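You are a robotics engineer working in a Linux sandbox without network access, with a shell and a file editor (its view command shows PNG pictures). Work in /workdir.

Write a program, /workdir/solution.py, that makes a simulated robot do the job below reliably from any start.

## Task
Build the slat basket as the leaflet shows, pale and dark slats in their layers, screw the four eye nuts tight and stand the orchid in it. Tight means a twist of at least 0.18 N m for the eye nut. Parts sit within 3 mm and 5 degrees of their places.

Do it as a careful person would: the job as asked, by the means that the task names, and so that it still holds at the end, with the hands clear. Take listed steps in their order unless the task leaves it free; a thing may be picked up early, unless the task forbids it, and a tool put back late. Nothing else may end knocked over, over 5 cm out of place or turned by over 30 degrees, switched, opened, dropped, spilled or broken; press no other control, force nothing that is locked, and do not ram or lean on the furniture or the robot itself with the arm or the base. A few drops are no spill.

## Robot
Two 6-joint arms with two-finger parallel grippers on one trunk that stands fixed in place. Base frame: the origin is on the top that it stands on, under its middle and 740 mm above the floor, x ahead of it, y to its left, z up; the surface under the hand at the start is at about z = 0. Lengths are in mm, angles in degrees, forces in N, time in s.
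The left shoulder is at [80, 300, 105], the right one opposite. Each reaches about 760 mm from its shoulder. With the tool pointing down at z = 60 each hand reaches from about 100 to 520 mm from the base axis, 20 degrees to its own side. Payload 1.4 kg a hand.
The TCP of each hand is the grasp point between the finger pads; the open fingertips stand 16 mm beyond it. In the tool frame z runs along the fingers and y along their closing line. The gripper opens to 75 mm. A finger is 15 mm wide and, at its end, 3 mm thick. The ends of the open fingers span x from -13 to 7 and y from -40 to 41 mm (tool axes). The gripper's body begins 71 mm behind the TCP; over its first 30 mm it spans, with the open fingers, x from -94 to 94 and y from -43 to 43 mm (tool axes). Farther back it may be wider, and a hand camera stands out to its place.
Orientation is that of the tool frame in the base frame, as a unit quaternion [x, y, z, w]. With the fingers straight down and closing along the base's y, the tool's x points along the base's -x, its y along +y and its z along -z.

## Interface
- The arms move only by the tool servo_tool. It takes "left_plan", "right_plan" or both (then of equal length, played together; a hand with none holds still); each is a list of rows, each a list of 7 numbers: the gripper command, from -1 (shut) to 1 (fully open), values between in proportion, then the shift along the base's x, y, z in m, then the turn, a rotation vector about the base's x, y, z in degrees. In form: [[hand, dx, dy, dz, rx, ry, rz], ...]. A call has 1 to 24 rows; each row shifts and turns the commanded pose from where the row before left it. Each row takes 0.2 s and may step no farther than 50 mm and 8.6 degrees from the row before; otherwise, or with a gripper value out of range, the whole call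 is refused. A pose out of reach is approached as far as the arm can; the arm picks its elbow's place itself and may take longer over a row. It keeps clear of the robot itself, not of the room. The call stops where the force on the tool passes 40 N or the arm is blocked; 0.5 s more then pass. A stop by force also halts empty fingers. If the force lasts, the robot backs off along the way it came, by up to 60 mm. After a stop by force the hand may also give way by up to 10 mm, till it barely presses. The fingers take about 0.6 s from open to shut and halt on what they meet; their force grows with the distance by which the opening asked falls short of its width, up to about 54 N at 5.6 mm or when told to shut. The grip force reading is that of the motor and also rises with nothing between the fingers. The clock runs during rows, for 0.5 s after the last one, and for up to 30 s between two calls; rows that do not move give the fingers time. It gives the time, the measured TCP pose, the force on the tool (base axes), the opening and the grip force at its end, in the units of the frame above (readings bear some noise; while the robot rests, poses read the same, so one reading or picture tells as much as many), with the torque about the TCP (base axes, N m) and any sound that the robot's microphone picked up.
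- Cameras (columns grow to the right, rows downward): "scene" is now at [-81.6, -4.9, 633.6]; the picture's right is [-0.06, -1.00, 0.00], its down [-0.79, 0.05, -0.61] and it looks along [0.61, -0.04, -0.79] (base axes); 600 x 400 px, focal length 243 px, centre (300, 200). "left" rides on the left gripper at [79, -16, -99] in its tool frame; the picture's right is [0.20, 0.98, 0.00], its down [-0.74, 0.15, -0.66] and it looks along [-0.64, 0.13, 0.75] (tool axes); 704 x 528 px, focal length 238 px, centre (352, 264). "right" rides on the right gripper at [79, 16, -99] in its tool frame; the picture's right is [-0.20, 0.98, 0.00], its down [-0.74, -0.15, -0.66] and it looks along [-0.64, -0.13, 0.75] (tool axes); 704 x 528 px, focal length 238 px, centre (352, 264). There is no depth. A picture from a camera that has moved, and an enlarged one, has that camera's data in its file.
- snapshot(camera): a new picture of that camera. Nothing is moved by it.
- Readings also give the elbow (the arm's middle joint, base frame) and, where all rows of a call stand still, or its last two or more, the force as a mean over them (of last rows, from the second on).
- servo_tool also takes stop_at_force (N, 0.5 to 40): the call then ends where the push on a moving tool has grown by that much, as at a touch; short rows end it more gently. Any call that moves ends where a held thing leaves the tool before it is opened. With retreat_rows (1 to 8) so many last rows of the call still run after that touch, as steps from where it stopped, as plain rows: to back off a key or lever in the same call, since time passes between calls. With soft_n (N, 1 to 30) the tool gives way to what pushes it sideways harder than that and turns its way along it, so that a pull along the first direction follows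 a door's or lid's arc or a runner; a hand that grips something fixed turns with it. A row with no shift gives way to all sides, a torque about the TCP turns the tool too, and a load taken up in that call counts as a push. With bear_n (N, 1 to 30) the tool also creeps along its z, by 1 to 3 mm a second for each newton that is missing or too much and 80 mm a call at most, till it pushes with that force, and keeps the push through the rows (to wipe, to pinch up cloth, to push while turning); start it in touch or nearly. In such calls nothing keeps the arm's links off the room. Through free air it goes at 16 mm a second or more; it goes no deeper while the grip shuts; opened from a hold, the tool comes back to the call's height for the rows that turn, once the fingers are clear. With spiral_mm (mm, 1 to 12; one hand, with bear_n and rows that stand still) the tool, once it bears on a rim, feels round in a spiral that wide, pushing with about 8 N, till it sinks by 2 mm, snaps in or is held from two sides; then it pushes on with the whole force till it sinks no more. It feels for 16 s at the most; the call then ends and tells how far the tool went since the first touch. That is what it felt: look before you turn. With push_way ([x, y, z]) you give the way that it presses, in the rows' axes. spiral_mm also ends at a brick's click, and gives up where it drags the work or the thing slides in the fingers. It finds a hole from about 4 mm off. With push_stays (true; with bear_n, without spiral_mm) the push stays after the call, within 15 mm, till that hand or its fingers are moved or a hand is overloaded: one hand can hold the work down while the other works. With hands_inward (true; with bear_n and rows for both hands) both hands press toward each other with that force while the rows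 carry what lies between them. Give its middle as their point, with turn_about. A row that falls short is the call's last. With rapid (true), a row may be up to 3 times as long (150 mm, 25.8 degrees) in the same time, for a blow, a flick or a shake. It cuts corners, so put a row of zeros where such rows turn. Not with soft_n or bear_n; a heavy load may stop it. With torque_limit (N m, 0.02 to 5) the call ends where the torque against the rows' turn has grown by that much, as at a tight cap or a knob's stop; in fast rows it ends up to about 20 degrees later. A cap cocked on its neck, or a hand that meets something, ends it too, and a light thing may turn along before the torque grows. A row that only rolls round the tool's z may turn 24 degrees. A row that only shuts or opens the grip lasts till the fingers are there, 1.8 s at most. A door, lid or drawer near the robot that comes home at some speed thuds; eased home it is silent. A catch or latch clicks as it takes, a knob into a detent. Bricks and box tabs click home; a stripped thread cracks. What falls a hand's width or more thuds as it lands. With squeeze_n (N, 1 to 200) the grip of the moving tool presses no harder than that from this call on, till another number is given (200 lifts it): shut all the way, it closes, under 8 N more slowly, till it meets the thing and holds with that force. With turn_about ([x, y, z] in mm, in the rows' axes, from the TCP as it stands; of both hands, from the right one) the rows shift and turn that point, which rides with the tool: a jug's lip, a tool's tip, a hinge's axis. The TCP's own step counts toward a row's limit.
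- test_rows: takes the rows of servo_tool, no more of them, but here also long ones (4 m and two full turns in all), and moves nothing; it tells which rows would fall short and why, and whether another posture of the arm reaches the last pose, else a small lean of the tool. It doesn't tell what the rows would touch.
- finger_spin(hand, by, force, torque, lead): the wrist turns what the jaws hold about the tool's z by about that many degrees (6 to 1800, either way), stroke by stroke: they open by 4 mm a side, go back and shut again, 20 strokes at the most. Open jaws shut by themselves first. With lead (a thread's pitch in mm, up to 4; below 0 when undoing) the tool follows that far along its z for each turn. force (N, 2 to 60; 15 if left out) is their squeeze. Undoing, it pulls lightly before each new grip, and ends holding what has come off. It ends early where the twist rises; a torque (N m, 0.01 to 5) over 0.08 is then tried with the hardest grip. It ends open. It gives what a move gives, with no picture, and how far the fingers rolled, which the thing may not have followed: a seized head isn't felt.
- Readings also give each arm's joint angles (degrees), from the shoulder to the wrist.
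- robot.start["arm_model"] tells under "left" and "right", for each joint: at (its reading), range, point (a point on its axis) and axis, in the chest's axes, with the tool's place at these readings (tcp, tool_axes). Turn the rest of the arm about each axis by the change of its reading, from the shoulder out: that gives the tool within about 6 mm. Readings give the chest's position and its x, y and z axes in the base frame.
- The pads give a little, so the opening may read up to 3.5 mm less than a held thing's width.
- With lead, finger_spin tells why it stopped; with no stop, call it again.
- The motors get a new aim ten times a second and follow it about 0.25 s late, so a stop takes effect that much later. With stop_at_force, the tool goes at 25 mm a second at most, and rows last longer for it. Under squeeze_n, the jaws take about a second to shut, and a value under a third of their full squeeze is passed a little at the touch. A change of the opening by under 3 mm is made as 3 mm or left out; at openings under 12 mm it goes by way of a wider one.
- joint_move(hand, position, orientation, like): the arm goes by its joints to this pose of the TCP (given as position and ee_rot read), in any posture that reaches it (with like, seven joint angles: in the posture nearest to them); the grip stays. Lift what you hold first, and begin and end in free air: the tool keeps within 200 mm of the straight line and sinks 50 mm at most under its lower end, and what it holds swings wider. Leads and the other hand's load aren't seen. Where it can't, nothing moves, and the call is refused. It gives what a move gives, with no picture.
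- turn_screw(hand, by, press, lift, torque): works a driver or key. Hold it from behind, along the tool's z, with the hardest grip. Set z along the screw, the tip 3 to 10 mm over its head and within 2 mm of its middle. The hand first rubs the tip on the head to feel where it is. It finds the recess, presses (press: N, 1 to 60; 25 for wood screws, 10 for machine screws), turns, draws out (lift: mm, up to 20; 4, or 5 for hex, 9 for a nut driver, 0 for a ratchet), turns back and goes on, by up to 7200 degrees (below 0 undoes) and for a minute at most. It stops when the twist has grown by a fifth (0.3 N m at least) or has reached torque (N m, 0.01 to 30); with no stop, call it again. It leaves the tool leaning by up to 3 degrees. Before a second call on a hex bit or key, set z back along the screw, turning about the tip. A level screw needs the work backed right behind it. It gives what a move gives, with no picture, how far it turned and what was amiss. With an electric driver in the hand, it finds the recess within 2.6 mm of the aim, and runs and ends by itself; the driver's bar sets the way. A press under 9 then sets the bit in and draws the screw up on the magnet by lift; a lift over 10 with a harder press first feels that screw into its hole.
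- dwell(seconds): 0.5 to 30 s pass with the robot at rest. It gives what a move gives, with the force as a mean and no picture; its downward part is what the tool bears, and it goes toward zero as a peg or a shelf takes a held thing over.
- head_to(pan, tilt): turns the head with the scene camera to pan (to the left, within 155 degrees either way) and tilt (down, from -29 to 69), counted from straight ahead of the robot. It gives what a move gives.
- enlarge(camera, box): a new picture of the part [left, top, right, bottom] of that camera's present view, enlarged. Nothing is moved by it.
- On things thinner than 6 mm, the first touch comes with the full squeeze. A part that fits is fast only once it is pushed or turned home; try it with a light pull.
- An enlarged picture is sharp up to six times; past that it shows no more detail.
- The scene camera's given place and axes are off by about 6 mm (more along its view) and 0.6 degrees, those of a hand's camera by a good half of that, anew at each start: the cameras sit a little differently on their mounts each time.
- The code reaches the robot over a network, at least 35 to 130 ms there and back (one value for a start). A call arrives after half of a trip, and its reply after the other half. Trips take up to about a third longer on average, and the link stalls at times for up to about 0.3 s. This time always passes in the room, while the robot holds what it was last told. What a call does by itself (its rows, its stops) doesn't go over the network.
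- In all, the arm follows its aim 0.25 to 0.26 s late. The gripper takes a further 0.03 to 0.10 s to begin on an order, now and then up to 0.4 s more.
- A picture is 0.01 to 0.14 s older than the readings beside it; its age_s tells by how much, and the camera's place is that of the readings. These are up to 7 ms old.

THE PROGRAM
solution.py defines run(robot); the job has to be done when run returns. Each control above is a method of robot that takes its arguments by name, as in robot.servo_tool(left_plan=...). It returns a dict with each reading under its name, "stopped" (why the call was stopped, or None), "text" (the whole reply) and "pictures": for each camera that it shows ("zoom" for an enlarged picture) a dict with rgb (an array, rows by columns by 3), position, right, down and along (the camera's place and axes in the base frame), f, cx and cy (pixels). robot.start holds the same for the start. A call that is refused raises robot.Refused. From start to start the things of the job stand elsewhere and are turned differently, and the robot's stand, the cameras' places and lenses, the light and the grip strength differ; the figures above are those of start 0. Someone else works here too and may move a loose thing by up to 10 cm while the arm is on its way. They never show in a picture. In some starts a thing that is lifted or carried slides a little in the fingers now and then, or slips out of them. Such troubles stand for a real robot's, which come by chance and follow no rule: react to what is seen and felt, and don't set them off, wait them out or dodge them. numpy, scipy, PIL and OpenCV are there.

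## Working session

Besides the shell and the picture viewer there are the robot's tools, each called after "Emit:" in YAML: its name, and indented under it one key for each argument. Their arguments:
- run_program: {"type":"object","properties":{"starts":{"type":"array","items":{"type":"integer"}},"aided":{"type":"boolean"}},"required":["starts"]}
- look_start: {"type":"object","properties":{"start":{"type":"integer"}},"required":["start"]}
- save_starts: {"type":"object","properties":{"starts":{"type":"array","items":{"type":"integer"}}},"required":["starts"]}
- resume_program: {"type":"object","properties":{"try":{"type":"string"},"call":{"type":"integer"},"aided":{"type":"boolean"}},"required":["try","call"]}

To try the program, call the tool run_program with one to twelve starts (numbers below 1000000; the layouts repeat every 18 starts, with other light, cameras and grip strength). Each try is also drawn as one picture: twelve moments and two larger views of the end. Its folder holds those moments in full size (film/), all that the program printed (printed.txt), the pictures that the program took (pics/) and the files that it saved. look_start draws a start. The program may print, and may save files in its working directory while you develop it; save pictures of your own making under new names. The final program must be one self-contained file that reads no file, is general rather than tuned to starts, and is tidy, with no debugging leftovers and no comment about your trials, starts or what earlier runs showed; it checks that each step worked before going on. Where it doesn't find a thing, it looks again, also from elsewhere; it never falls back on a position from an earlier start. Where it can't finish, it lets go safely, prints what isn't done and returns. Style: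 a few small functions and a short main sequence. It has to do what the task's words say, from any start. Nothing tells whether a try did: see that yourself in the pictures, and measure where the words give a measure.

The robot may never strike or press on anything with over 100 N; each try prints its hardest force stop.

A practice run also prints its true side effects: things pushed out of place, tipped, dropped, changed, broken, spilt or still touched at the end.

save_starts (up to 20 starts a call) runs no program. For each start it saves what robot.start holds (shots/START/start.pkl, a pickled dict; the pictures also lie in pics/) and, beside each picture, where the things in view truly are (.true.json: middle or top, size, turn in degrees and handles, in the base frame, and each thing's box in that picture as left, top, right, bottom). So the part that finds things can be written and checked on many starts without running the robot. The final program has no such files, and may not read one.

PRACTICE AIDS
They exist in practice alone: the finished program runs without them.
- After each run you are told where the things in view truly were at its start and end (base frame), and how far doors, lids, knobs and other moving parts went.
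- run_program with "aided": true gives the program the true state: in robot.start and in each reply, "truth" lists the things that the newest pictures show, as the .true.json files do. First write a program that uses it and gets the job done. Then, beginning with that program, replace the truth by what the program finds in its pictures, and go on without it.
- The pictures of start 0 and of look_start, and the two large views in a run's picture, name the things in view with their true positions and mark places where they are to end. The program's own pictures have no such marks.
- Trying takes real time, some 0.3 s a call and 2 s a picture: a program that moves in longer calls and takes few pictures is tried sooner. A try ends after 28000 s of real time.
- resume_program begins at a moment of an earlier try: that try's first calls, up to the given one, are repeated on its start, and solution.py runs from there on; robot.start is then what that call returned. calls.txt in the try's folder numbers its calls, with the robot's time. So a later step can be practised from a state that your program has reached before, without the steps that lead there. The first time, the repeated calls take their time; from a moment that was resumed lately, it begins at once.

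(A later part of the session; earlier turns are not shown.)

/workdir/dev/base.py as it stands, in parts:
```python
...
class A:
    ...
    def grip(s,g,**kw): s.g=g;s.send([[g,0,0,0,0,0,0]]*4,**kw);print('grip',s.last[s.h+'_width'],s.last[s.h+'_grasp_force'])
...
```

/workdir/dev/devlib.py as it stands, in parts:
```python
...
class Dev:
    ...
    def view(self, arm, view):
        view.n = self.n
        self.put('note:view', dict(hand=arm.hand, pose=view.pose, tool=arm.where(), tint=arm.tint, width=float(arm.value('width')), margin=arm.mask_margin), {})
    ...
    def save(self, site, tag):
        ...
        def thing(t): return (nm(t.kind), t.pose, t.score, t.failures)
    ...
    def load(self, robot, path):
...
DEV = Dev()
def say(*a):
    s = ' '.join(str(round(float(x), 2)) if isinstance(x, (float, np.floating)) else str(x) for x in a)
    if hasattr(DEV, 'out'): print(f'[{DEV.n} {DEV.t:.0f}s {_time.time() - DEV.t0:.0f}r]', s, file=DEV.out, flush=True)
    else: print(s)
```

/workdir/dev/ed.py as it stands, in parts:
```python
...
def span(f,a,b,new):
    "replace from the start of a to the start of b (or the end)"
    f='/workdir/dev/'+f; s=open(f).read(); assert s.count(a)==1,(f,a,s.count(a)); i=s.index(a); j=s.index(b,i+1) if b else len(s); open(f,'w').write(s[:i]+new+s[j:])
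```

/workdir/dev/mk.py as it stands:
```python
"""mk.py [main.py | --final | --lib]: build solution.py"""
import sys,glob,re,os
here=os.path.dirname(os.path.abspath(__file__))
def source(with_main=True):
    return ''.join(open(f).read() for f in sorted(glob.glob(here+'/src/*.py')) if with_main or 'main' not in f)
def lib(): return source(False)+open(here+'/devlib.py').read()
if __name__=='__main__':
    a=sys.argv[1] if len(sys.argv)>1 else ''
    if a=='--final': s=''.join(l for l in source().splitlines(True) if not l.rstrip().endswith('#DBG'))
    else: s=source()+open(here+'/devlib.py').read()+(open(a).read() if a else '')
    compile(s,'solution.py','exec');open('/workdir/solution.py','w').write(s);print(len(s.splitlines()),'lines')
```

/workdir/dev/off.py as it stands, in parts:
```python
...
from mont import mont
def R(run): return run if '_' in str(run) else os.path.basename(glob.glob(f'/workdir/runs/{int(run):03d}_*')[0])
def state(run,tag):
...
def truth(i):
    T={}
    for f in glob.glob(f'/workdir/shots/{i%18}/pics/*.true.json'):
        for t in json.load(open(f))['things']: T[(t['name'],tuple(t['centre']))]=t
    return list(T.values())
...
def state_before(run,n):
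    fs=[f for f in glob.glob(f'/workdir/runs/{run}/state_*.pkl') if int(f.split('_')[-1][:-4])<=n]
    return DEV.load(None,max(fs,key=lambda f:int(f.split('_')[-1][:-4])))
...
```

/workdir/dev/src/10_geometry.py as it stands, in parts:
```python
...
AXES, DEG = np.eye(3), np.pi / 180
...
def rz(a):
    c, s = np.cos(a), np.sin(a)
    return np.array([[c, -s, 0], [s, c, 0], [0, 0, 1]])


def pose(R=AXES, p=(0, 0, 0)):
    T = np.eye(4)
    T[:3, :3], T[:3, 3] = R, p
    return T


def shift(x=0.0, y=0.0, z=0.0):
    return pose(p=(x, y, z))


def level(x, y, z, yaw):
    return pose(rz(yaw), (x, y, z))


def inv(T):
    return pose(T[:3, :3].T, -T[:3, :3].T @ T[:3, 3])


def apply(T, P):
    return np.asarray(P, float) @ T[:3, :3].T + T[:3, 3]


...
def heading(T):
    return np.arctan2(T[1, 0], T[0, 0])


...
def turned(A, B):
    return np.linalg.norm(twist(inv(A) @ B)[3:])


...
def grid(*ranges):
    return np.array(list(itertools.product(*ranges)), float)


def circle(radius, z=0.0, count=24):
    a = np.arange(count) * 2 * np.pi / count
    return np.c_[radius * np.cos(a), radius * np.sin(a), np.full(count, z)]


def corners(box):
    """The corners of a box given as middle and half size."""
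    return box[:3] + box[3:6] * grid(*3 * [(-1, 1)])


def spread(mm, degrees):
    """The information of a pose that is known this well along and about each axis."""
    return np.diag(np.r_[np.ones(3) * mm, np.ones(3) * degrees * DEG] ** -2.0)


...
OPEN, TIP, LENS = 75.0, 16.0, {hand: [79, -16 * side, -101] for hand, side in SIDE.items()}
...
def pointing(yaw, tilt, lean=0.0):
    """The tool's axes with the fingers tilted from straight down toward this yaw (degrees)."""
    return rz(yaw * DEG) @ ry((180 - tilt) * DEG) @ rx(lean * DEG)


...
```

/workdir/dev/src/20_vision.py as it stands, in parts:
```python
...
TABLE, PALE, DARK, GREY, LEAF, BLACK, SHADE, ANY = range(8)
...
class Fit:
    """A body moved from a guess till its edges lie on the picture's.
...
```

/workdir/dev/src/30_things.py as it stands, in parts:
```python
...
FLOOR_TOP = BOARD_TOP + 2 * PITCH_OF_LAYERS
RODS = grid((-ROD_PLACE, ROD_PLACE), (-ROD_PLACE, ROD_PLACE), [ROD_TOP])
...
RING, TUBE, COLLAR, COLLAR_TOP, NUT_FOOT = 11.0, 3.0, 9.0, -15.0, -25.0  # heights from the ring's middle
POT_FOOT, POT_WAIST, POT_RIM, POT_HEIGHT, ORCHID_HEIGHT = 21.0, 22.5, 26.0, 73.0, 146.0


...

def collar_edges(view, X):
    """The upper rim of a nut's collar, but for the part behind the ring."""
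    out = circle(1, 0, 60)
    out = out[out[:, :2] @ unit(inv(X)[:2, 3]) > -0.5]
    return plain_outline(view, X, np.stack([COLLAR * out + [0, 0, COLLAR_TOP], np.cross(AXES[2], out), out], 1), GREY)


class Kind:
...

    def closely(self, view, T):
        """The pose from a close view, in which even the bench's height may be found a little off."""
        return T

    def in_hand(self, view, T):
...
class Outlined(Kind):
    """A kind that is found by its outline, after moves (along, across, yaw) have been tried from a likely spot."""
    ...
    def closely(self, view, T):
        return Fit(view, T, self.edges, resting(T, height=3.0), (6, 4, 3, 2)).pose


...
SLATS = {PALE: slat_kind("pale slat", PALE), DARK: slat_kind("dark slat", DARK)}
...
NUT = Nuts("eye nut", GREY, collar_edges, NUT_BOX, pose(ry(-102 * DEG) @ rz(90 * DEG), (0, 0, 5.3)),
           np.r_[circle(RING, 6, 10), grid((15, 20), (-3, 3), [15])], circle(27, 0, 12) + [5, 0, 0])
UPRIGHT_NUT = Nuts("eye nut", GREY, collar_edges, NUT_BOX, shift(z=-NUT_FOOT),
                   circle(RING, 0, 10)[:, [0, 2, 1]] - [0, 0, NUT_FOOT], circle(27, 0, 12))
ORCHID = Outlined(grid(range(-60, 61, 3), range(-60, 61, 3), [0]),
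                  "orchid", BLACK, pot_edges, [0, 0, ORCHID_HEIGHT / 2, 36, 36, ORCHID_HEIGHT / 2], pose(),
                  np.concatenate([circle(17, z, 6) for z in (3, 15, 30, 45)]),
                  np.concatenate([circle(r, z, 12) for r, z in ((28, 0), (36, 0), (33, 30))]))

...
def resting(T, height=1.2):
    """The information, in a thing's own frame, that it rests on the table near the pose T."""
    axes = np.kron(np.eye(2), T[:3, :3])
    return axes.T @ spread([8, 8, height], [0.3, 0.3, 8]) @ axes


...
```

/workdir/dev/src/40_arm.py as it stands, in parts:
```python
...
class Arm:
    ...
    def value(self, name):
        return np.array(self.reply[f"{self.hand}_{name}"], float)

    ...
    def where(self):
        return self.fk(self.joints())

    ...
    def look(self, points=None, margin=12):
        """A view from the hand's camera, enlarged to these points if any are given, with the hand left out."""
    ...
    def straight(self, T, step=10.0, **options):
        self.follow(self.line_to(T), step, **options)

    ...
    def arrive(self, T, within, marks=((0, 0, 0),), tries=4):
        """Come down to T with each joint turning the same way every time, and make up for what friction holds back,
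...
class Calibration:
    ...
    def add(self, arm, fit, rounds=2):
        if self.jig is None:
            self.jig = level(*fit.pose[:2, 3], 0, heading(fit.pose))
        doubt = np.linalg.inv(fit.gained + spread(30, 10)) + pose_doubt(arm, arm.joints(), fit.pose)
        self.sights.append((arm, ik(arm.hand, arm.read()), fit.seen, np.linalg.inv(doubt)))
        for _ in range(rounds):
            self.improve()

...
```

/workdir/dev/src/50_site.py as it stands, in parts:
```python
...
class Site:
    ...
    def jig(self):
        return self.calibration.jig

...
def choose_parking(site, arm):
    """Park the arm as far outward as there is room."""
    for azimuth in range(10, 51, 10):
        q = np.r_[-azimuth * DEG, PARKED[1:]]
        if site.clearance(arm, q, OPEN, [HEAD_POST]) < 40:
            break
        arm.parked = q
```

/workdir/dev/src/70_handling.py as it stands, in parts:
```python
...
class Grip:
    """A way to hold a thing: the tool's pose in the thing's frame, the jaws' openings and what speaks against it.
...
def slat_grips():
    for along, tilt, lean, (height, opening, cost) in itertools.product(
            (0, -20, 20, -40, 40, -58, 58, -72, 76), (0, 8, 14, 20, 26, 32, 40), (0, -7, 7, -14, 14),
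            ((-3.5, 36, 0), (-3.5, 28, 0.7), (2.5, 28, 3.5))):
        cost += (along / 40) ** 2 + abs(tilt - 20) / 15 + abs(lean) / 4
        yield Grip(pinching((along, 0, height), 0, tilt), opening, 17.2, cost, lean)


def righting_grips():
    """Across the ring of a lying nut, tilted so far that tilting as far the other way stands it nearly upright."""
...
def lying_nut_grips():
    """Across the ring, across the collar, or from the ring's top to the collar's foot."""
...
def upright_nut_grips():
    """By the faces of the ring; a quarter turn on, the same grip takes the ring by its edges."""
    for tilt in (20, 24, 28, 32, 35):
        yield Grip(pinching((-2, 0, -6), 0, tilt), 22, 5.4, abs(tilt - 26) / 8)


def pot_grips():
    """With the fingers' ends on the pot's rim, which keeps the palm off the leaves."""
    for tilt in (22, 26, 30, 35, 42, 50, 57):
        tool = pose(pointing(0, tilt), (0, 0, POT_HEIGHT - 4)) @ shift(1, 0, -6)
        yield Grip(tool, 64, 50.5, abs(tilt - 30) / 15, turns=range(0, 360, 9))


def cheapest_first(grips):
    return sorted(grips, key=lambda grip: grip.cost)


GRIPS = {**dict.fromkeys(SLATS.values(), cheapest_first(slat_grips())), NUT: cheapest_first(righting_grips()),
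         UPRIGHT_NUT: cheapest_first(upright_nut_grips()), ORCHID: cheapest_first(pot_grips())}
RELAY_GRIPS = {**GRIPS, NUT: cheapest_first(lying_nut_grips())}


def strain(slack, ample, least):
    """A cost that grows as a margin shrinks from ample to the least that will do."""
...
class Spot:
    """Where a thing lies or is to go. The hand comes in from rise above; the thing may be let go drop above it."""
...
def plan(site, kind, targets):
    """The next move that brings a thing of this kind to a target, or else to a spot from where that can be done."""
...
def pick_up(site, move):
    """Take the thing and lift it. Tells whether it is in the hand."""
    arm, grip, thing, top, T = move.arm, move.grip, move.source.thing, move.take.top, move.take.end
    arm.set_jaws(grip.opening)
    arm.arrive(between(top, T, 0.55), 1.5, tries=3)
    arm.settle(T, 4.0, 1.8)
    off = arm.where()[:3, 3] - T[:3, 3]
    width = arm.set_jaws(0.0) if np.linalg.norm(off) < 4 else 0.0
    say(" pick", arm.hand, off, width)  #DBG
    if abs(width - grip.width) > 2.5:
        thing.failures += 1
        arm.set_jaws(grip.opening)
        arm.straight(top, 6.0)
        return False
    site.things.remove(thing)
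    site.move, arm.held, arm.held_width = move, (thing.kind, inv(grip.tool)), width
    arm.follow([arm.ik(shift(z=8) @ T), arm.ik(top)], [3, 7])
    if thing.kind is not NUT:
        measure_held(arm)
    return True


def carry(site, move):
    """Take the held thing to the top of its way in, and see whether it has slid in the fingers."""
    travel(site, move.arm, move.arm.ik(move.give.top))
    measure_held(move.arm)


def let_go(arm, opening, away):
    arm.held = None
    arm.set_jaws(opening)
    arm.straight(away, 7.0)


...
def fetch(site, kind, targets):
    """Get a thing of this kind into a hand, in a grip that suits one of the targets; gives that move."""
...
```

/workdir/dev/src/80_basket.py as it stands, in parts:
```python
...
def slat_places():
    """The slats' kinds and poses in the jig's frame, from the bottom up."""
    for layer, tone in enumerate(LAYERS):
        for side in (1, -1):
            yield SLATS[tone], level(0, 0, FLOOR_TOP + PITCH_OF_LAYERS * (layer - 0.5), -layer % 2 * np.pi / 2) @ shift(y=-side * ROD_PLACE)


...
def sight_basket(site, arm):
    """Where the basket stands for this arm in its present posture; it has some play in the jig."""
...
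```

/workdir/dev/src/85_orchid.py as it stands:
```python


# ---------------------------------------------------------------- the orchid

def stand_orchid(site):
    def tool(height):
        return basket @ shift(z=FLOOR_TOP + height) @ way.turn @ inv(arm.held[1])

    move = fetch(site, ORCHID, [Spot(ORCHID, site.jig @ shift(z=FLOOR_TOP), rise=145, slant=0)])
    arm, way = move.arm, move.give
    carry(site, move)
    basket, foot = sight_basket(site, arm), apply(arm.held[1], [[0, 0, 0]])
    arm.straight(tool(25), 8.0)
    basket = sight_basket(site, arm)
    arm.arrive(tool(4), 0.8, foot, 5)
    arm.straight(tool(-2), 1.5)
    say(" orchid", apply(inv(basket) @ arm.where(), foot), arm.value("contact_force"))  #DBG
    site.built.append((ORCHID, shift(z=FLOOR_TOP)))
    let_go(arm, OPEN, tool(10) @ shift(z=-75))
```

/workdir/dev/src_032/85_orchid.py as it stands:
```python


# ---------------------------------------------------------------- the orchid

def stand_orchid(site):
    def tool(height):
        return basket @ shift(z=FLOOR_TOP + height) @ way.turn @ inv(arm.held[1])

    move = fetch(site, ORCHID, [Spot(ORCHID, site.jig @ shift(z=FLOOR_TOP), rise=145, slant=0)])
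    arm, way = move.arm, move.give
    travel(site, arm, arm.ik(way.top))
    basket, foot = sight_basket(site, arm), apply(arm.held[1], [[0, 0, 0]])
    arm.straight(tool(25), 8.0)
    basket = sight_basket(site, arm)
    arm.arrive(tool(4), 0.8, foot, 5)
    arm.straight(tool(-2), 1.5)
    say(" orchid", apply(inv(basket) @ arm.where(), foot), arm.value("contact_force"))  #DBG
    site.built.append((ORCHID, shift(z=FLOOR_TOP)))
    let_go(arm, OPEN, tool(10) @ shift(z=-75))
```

View /tmp/o5.png

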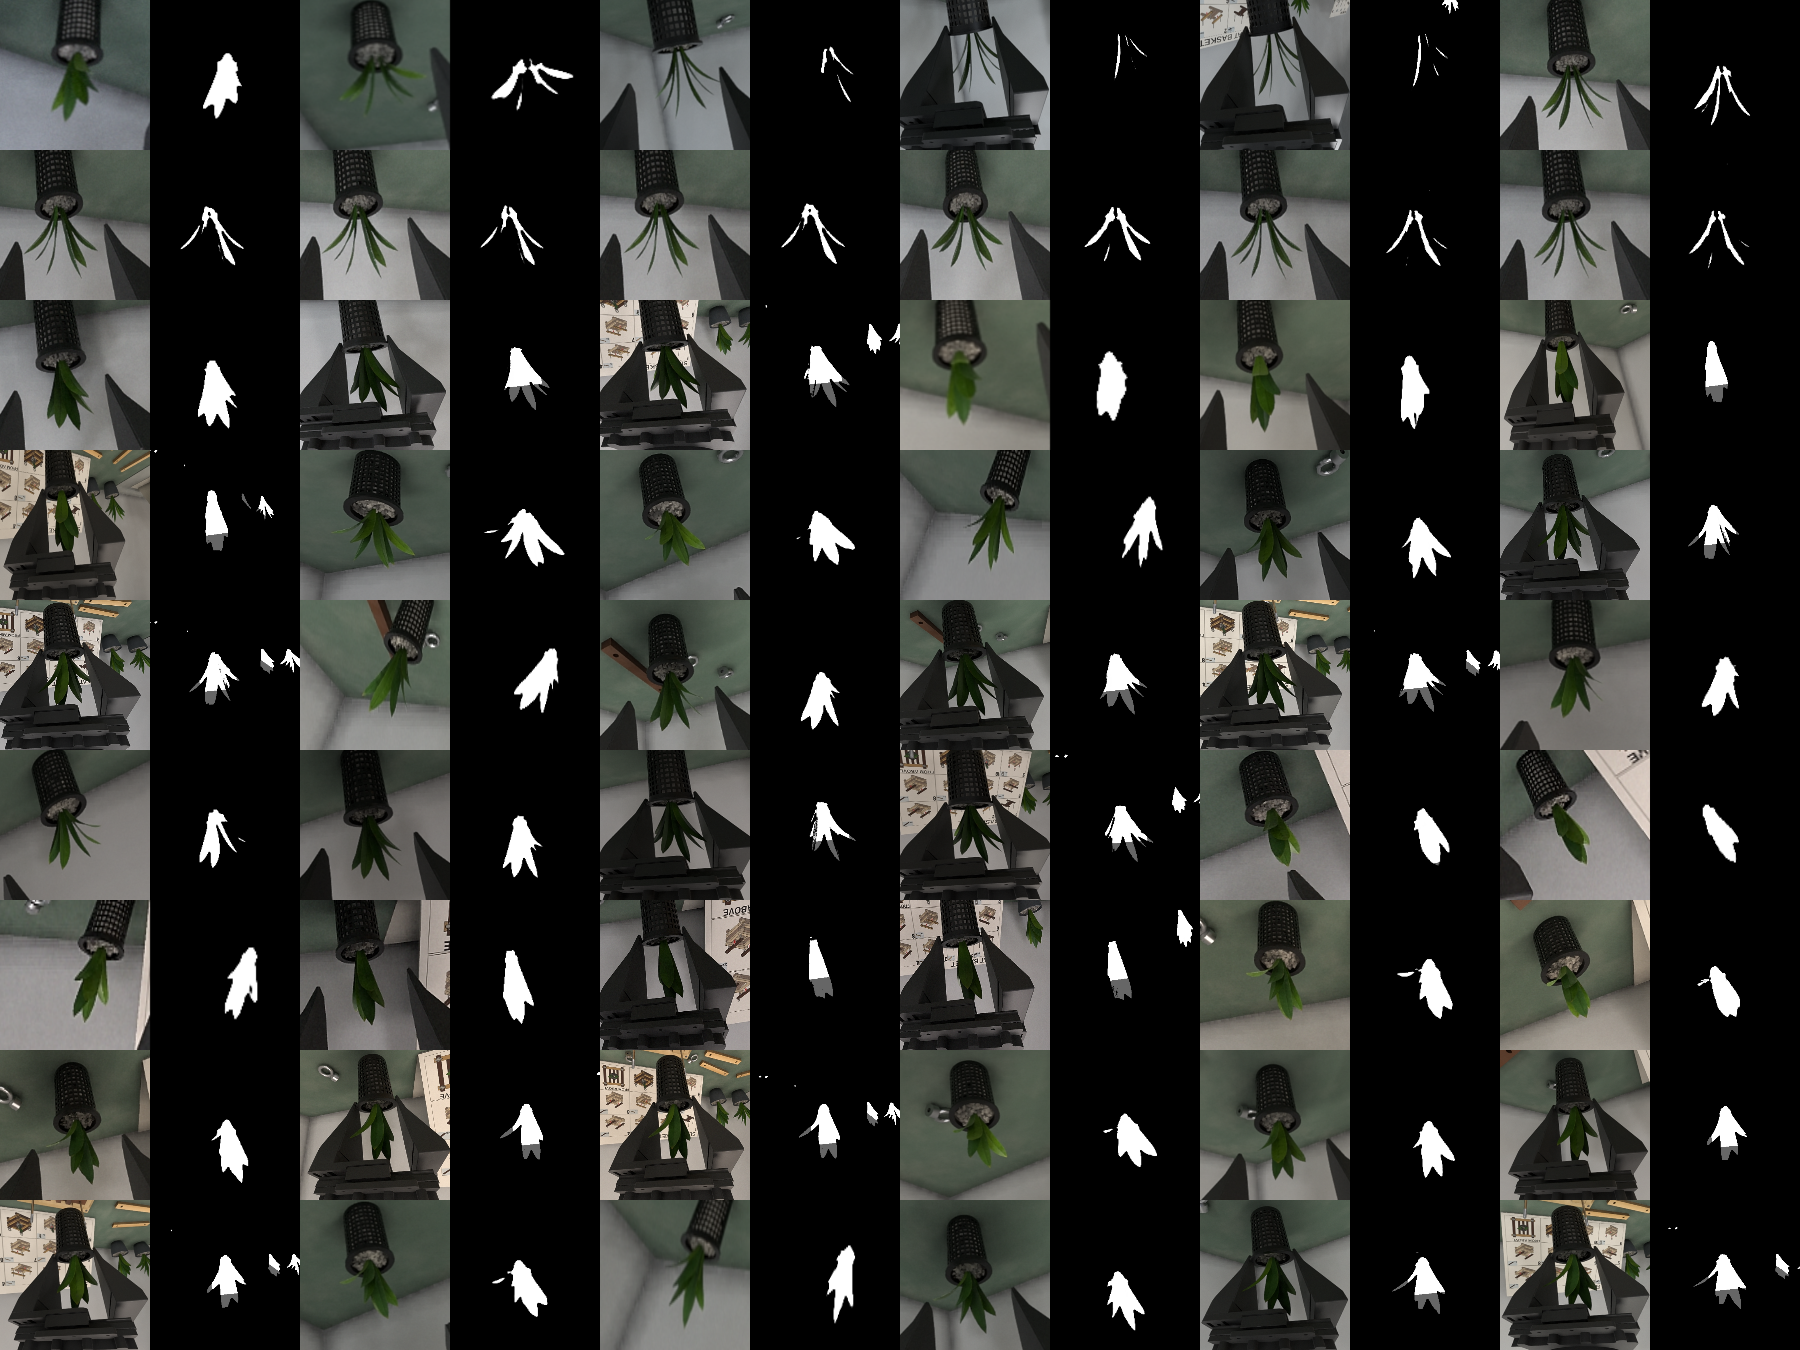

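```bash
cd /workdir; cat > /tmp/o6.py <<'E'
import sys; sys.path.insert(0,'/workdir/dev'); from off import *
D=pickle.load(open('/tmp/leaf.pkl','rb'))
for d in D:
    k=min(1,160/d['leaf'].shape[0])
    for key in ('leaf','hid'): d[key]=cv2.resize(d[key].astype(np.float32),None,fx=k,fy=k,interpolation=cv2.INTER_AREA)
    d['f']*=k;d['c']=(d['c']+.5)*k-.5
t=np.linspace(0,1,7)[:,None]
def leaf(az,reach,top,bow,width,p=(66,4,.6,.35)):
    mid=(1-t)**2*np.array([p[1],0,p[0]])+2*t*(1-t)*np.array([bow*reach,0,p[0]+p[2]*(top-p[0])])+t*t*np.array([reach,0,top])
    w=width*np.interp(t[:,0],(0,1/6,.5,2/3,5/6,1),(p[3],.65,1,.95,.65,0))[:,None]*AXES[1]
    return np.stack([mid-w,mid+w],1)@rz(az*DEG).T
def draw(d,leaves,X):
    im=np.zeros(d['leaf'].shape,np.uint8)
    P=apply(X,leaves);uv=((d['f']*P[...,:2]/P[...,2:]+d['c'])*8).astype(np.int32)
    for l in uv: cv2.fillPoly(im,[np.r_[l[:,0],l[::-1,1]]],1,8,3)
    return im
def iou(d,leaves,X):
    im=draw(d,leaves,X);ok=d['hid']<.5
    return (im*d['leaf'])[ok].sum()/(np.maximum(im,d['leaf'])[ok].sum()+1)
def model(x): return np.array([leaf(*r,x[30:]) for r in x[:30].reshape(6,5)])
if __name__=='__main__':
    use=[d for d in D if d['kind']!='held']
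    def score(x): m=model(x);return np.mean([iou(d,m,d['X']) for d in use])
    rng=np.random.default_rng(0);best=None
    for sgn in (1,-1):
        x=np.r_[np.array([[10*sgn,42,115,.3,9],[-10*sgn,32,135,.3,9],[5,18,144,.3,9],[180+10*sgn,37,115,.3,9],[180-10*sgn,25,130,.3,9],[180,12,135,.3,9]]).ravel(),66,4,.6,.35]
        sc=score(x);step=np.r_[np.tile([8,4,5,.12,1],6),2,1,.08,.08]
        for it in range(4500):
            y=x.copy();k=rng.integers(len(x),size=rng.integers(1,3));y[k]+=rng.normal(size=len(k))*step[k]*(1 if it<2500 else .4)
            s=score(y)
            if s>sc: x,sc=y,s
        print(sc,'\n',x[:30].reshape(6,5),x[30:])
        if best is None or sc>best[0]: best=sc,x
    np.save('/tmp/leafx.npy',best[1])
E
time python3 /tmp/o6.py
```

```text
0.74794245 
 [[ 15.28  40.71 113.07   0.25   6.56]
 [-13.87  30.74 124.15   0.25   6.01]
 [ -0.46  18.15 135.44   0.27   7.78]
 [184.51  35.08 118.15   0.17   6.77]
 [159.93  25.5  130.45   0.25   7.37]
 [185.19  13.03 140.57   0.32   6.2 ]] [68.67  2.44  0.64  0.08]
0.737136 
 [[ 15.23  40.45 113.53   0.25   6.9 ]
 [-12.81  28.61 123.74   0.55   3.1 ]
 [ -1.36  20.15 136.89   0.14   8.13]
 [185.77  32.12 117.3    0.23   5.96]
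 [158.26  23.75 129.01   0.32   6.53]
 [181.88  14.07 141.89   0.34   6.2 ]] [68.62  1.94  0.59  0.07]
real	0m40.437s
user	0m40.355s
sys	0m0.099s
```

```bash
cd /workdir; cat > /tmp/o7.py <<'E'
import sys; sys.path.insert(0,'/tmp'); from o6 import *
def mk(y):
    out=[]
    for k,az in enumerate(y[:6]):
        t=np.linspace(0,1,7)
        r=y[6]+(y[7]-y[8]*k)*t**y[9];z=y[10]+(y[11]+y[12]*k)*t**y[13];w=y[14]*np.sin(np.pi*(y[15]+(1-y[15])*t))**y[16]
        out.append(np.stack([np.c_[r,s*np.nan_to_num(w),z] for s in (-1,1)],1)@rz(az*DEG).T)
    return np.array(out)
def score(x): m=mk(x);return np.mean([iou(d,m,d['X']) for d in use])
use=[d for d in D if d['kind']!='held']
x=np.array([15,185,-14,160,0,185,3,38,5.6,1.6,68,45,5.7,.85,7,.05,.7]);step=np.r_[[5]*6,1,2,.5,.15,1.5,2,.5,.08,.5,.04,.1];sc=score(x);rng=np.random.default_rng(0)
for it in range(3000):
    y=x.copy();k=rng.integers(len(x),size=rng.integers(1,4));y[k]+=rng.normal(size=len(k))*step[k]*(1 if it<1500 else .4)
    s=score(y)
    if s>sc: x,sc=y,s
print(sc,x);m=mk(x)
for d in D:
    yaws=np.arange(-180,180,3);s=np.array([iou(d,m,d['X']@level(0,0,0,a*DEG)) for a in yaws]);far=np.abs((yaws+90)%180-90)>20
    print(d['s'],d['kind'],yaws[s.argmax()],s.max().round(2),s[far].max().round(2),yaws[far][s[far].argmax()])
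E
time python3 /tmp/o7.py 2>&1 | grep -v Warn
```

```text
  r=y[6]+(y[7]-y[8]*k)*t**y[9];z=y[10]+(y[11]+y[12]*k)*t**y[13];w=y[14]*np.sin(np.pi*(y[15]+(1-y[15])*t))**y[16]
0.73600805 [ 15.34 185.03 -12.97 158.9   -1.8  183.99   2.97  37.79   5.43   1.57  69.04  43.62   5.7    0.76   6.79   0.02   0.49]
25 survey 0 0.88 0.72 -159
25 survey 0 0.56 0.3 -159
25 confirm 3 0.2 0.16 -21
25 held 0 0.24 0.12 -21
25 held 0 0.23 0.14 -21
26 confirm 0 0.49 0.29 -21
26 confirm 0 0.45 0.27 153
26 confirm 3 0.42 0.25 159
26 confirm 0 0.44 0.26 159
26 confirm 0 0.56 0.34 159
26 confirm 0 0.43 0.23 150
26 confirm 0 0.41 0.22 21
26 confirm 0 0.86 0.77 -108
26 held -171 0.89 0.84 -159
26 held -174 0.64 0.59 -93
27 survey -3 0.88 0.73 -21
27 confirm -3 0.88 0.73 -153
27 held 0 0.94 0.87 36
27 held 0 0.77 0.72 36
28 survey -3 0.82 0.56 -21
28 survey -3 0.85 0.6 -21
28 survey 0 0.83 0.6 -99
28 confirm 0 0.89 0.66 108
28 held -6 0.85 0.76 93
28 held -3 0.62 0.56 90
29 survey 0 0.82 0.66 21
29 confirm 0 0.83 0.64 21
29 held 3 0.89 0.84 21
29 held 0 0.68 0.64 -87
30 survey 0 0.81 0.65 21
30 survey 3 0.7 0.55 21
30 confirm 3 0.8 0.74 -90
30 held 60 0.71 0.71 60
30 held -159 0.61 0.61 -159
31 survey 0 0.89 0.72 -159
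31 survey 0 0.91 0.77 -21
31 survey -3 0.86 0.71 -42
31 confirm 0 0.9 0.83 21
31 held 3 0.93 0.8 159
31 held 6 0.55 0.52 159
32 survey -3 0.87 0.76 159
32 survey 0 0.87 0.71 159
32 confirm -3 0.88 0.76 141
32 held -6 0.92 0.83 -27
32 held -3 0.67 0.62 -30
33 survey 0 0.87 0.62 -159
33 confirm 0 0.89 0.72 -57
33 held -3 0.9 0.78 -69
33 held -6 0.71 0.63 -66
34 survey 0 0.87 0.74 159
34 survey 0 0.74 0.67 156
34 confirm -3 0.77 0.69 159
34 held -3 0.91 0.86 -54
34 held -3 0.75 0.72 -57
real	0m15.247s
user	0m15.334s
sys	0m0.090s
```

```bash
cd /workdir/dev; cat > /tmp/e.py <<'E'
import sys; sys.path.insert(0,'/workdir/dev'); from ed import *
f='src/30_things.py'
sub(f,"POT_FOOT, POT_WAIST, POT_RIM, POT_HEIGHT, ORCHID_HEIGHT = 21.0, 22.5, 26.0, 73.0, 146.0\n",
"POT_FOOT, POT_WAIST, POT_HEIGHT, ORCHID_HEIGHT = 22.3, 23.5, 72.0, 146.0\n")
sub(f,'''def collar_edges(''','''def leaf(rank, azimuth):
    """The outline of one of the orchid's leaves: ribbons that bend outward, the lowest the most, in a flat fan."""
    t = np.linspace(0, 1, 7)
    edge = np.c_[3 + (38 - 5.4 * rank) * t ** 1.6, 13.6 * np.sqrt(t - t * t), 69 + (43.6 + 5.7 * rank) * t ** 0.76]
    return np.r_[edge, edge[::-1] * [1, -1, 1]] @ rz(azimuth * DEG).T


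LEAVES = np.array([leaf(*each) for each in enumerate((15, 185, -13, 159, -2, 184))])


def collar_edges(''')
sub(f,'''    def closely(self, view, T):
        return Fit(view, T, self.edges, resting(T, height=3.0), (6, 4, 3, 2)).pose

''','''
class Orchids(Outlined):
    """The pot tells where an orchid stands, and the leaves how it is turned."""

    def by_leaves(self, view, T):
        """The pose turned till the leaves and the green of the picture cover each other best, and how well they do."""
        box = view.spots(apply(T, corners(np.array([0, 0, 105, 48, 48, 45])))).clip(0, view.hidden.shape[::-1]).astype(int)
        window = tuple(slice(*span) for span in zip(box.min(0)[::-1], box.max(0)[::-1]))
        green, shown = view.like[window][..., LEAF], view.hidden[window] == 0

        def cover(X):
            drawn = np.zeros(np.add(shown.shape, 1), np.uint8)
            for spots in view.spots(apply(X, LEAVES)) - box.min(0):
                cv2.fillPoly(drawn, [np.int32(8 * spots.clip(-9999, 9999))], 1, shift=3)
            return (drawn[:-1, :-1] * green)[shown].sum() / (np.maximum(drawn[:-1, :-1], green)[shown].sum() + 50)

        return max(((X, cover(X)) for X in (T @ level(0, 0, 0, turn * DEG) for turn in range(0, 360, 2))), key=lambda x: x[1])

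    def find(self, view, spot):
        T, score = super().find(view, spot)
        T, cover = self.by_leaves(view, T) if score else (T, 0.0)
        return T, score + cover / 3

    def in_hand(self, view, T):
        return Fit(view, T, self.edges, spread([3, 3, 1.2], [2, 2, 1]), (16, 12, 8, 5, 3))

''')
sub(f,'''ORCHID = Outlined(grid(range(-60, 61, 3), range(-60, 61, 3), [0]),
                  "orchid", BLACK, pot_edges, [0, 0, ORCHID_HEIGHT / 2, 36, 36, ORCHID_HEIGHT / 2], pose(),
                  np.concatenate([circle(17, z, 6) for z in (3, 15, 30, 45)]),
                  np.concatenate([circle(r, z, 12) for r, z in ((28, 0), (36, 0), (33, 30))]))''',
'''ORCHID = Orchids(grid(range(-60, 61, 3), range(-60, 61, 3), [0]),
                 "orchid", BLACK, pot_edges, [0, 0, ORCHID_HEIGHT / 2, 42, 30, ORCHID_HEIGHT / 2], pose(),
                 np.concatenate([circle(17, z, 6) for z in (3, 15, 30, 45)]),
                 np.concatenate([circle(r, z, 12) for r, z in ((28, 0), (36, 0), (33, 30))]))''')
f='src/70_handling.py'
span(f,'def pot_grips():','def cheapest_first','''def pot_grips(yaws, tilts):
    """With the fingers' ends on the pot's rim. Only a hand that comes in flat can take it across the fan of leaves."""
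    for yaw, tilt in grid(yaws, tilts):
        tool = pose(pointing(yaw, tilt), (0, 0, POT_HEIGHT - 3)) @ shift(1, 0, -7)
        yield Grip(tool, 66, 50.5, abs(tilt - 30) / 15 + min((yaw / 28) ** 2, 2))


''')
sub(f,'''GRIPS = {**dict.fromkeys(SLATS.values(), cheapest_first(slat_grips())), NUT: cheapest_first(righting_grips()),
         UPRIGHT_NUT: cheapest_first(upright_nut_grips()), ORCHID: cheapest_first(pot_grips())}
RELAY_GRIPS = {**GRIPS, NUT: cheapest_first(lying_nut_grips())}
''','''GRIPS = {**dict.fromkeys(SLATS.values(), cheapest_first(slat_grips())), NUT: cheapest_first(righting_grips()),
         UPRIGHT_NUT: cheapest_first(upright_nut_grips()),
         ORCHID: cheapest_first(pot_grips(range(-36, 37, 9), (22, 26, 30, 35, 42, 50)))}
RELAY_GRIPS = {**GRIPS, NUT: cheapest_first(lying_nut_grips()),
               ORCHID: cheapest_first([*GRIPS[ORCHID], *pot_grips(range(-90, 90, 10), [57])])}
''')
sub(f,'''    site.move, arm.held, arm.held_width = move, (thing.kind, inv(grip.tool)), width
''','''    site.move, arm.held, arm.held_width = move, (thing.kind, shift(*-off @ T[:3, :3] * [1, 0, 1]) @ inv(grip.tool)), width
''')
open('/workdir/dev/src/85_orchid.py','w').write('''

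# ---------------------------------------------------------------- the orchid

def stand_orchid(site):
    """Stand it in the middle of the basket, if it can be done with the leaves across the floor's slats."""
    def tool(height):
        return basket @ shift(z=height) @ place @ way.turn @ inv(arm.held[1])

    move = fetch(site, ORCHID, [Spot(ORCHID, site.jig @ level(0, 0, FLOOR_TOP, yaw * DEG), rise=145, slant=0, cost=4 * (yaw != 90))
                                for yaw in (90, 60, 120, 30, 150, 0)])
    arm, way, place = move.arm, move.give, inv(site.jig) @ move.target.pose
    carry(site, move)
    basket = sight_basket(site, arm)
    arm.arrive(tool(115), 2.0, tries=2)
    arm.straight(tool(25), 6.0, stop_at_force=20)
    basket, foot = sight_basket(site, arm), apply(arm.held[1], [[0, 0, 0]])
    arm.arrive(tool(6), 0.8, foot, 5)
    arm.straight(tool(-1), 1.5)
    say(" orchid", apply(inv(basket) @ arm.where(), foot), arm.value("contact_force"))  #DBG
    let_go(arm, OPEN, tool(10) @ shift(z=-75))
    say(" stands", ORCHID.by_leaves(arm.look(), basket @ place)[1])  #DBG
    site.built.append((ORCHID, place))
''')
E
python3 /tmp/e.py; python3 mk.py; cat > /tmp/t.py <<'E'
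import sys; sys.path.insert(0,'/workdir/dev'); from off import *
runs=sorted({int(r.split('start')[1])%18:r for r in sorted(os.listdir('/workdir/runs')) if r[:3] in('012','013','032','034') and glob.glob(f'/workdir/runs/{r}/state_*')}.items())
for i,run in runs:
    fs=sorted(glob.glob(f'/workdir/runs/{run}/state_*.pkl'),key=lambda f:int(f.split('_')[-1][:-4]));fs=[f for f in fs if int(f.split('_')[-1][:-4])>50]
    site=DEV.load(None,fs[0]);t0=[t for t in truth(i) if 'orchid' in t['name']][0]
    for a in site.arms: choose_parking(site,a)
    o=[t for t in site.things if t.kind is ORCHID][0];o.pose=level(*o.pose[:2,3],0,t0['yaw']*DEG);site.things=[o]
    site.built=[*slat_places(),*((UPRIGHT_NUT,shift(*rod)@level(0,0,17,a)) for rod in RODS for a in (0,np.pi/2))]
    T=[Spot(ORCHID, site.jig @ level(0, 0, FLOOR_TOP, yaw * DEG), rise=145, slant=0, cost=4 * (yaw != 90)) for yaw in (90, 60, 120, 30, 150, 0)]
    t=time.time();m=plan(site,ORCHID,T)
    print(i,run,site.jig[:2,3].round(),round(heading(site.jig)/DEG),m.arm.hand,round(m.cost,1),round(m.take.cost,1),round(m.give.cost,1),'tilt',round(np.arccos(-m.take.end[2,2])/DEG),'phi',round(heading(m.grip.tool)/DEG)-180,T.index(m.target) if m.target in T else 'relay',round(time.time()-t))
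E
python3 /tmp/t.py
```

```text
2076 lines
0 012_start0 [ 370. -103.] 0 right 1.3 0.0 0.0 tilt 35 phi -27 0 1
1 032_start19 [ 364. -104.] 0 right 0.3 0.1 0.1 tilt 30 phi -351 relay 2
2 032_start20 [ 388. -149.] 0 right 3.2 0.0 1.2 tilt 35 phi -36 0 1
3 032_start21 [ 376. -205.] 0 right 2.5 0.0 0.5 tilt 35 phi -36 0 1
4 032_start22 [ 373. -201.] 0 right 1.2 0.0 0.3 tilt 42 phi -351 relay 2
5 032_start23 [ 376. -105.] 0 right 1.5 0.0 0.2 tilt 35 phi -27 0 1
6 032_start24 [ 371. -108.] 0 right 1.4 0.1 0.1 tilt 35 phi -27 0 1
7 034_start25 [384. 192.] 0 right 2.1 0.2 0.8 tilt 26 phi -27 relay 2
8 034_start26 [ 385. -105.] 0 right 2.3 0.1 0.9 tilt 35 phi -27 0 1
9 034_start27 [ 373. -104.] 0 right 1.4 0.1 0.1 tilt 35 phi -27 0 1
10 034_start28 [ 381. -110.] -1 right 1.4 0.0 0.1 tilt 35 phi -27 0 1
11 034_start29 [ 382. -101.] 0 right 4.7 0.1 4.2 tilt 35 phi 0 1 1
12 034_start30 [ 379. -103.] 0 right 1.9 0.0 0.1 tilt 50 phi -342 relay 2
13 034_start31 [ 373. -200.] 1 right 1.5 0.0 0.3 tilt 42 phi -342 relay 2
14 034_start32 [ 386. -102.] 0 right 1.8 0.0 0.5 tilt 35 phi -27 0 1
15 034_start33 [ 321. -154.] 0 right 1.6 0.0 0.3 tilt 35 phi -27 0 1
16 034_start34 [ 379. -102.] 0 right 1.6 0.0 0.3 tilt 35 phi -27 0 1
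```

```bash
cd /workdir/dev; cat /tmp/main.py; python3 mk.py /tmp/main.py
```

```text
def run(robot):
    robot = DEV.wrap(robot)
    site = Site(robot); steps = job()
    work(site, steps[:2] + steps[-1:])
    import resource; say("RSS", resource.getrusage(resource.RUSAGE_SELF).ru_maxrss // 1024)
2082 lines
```

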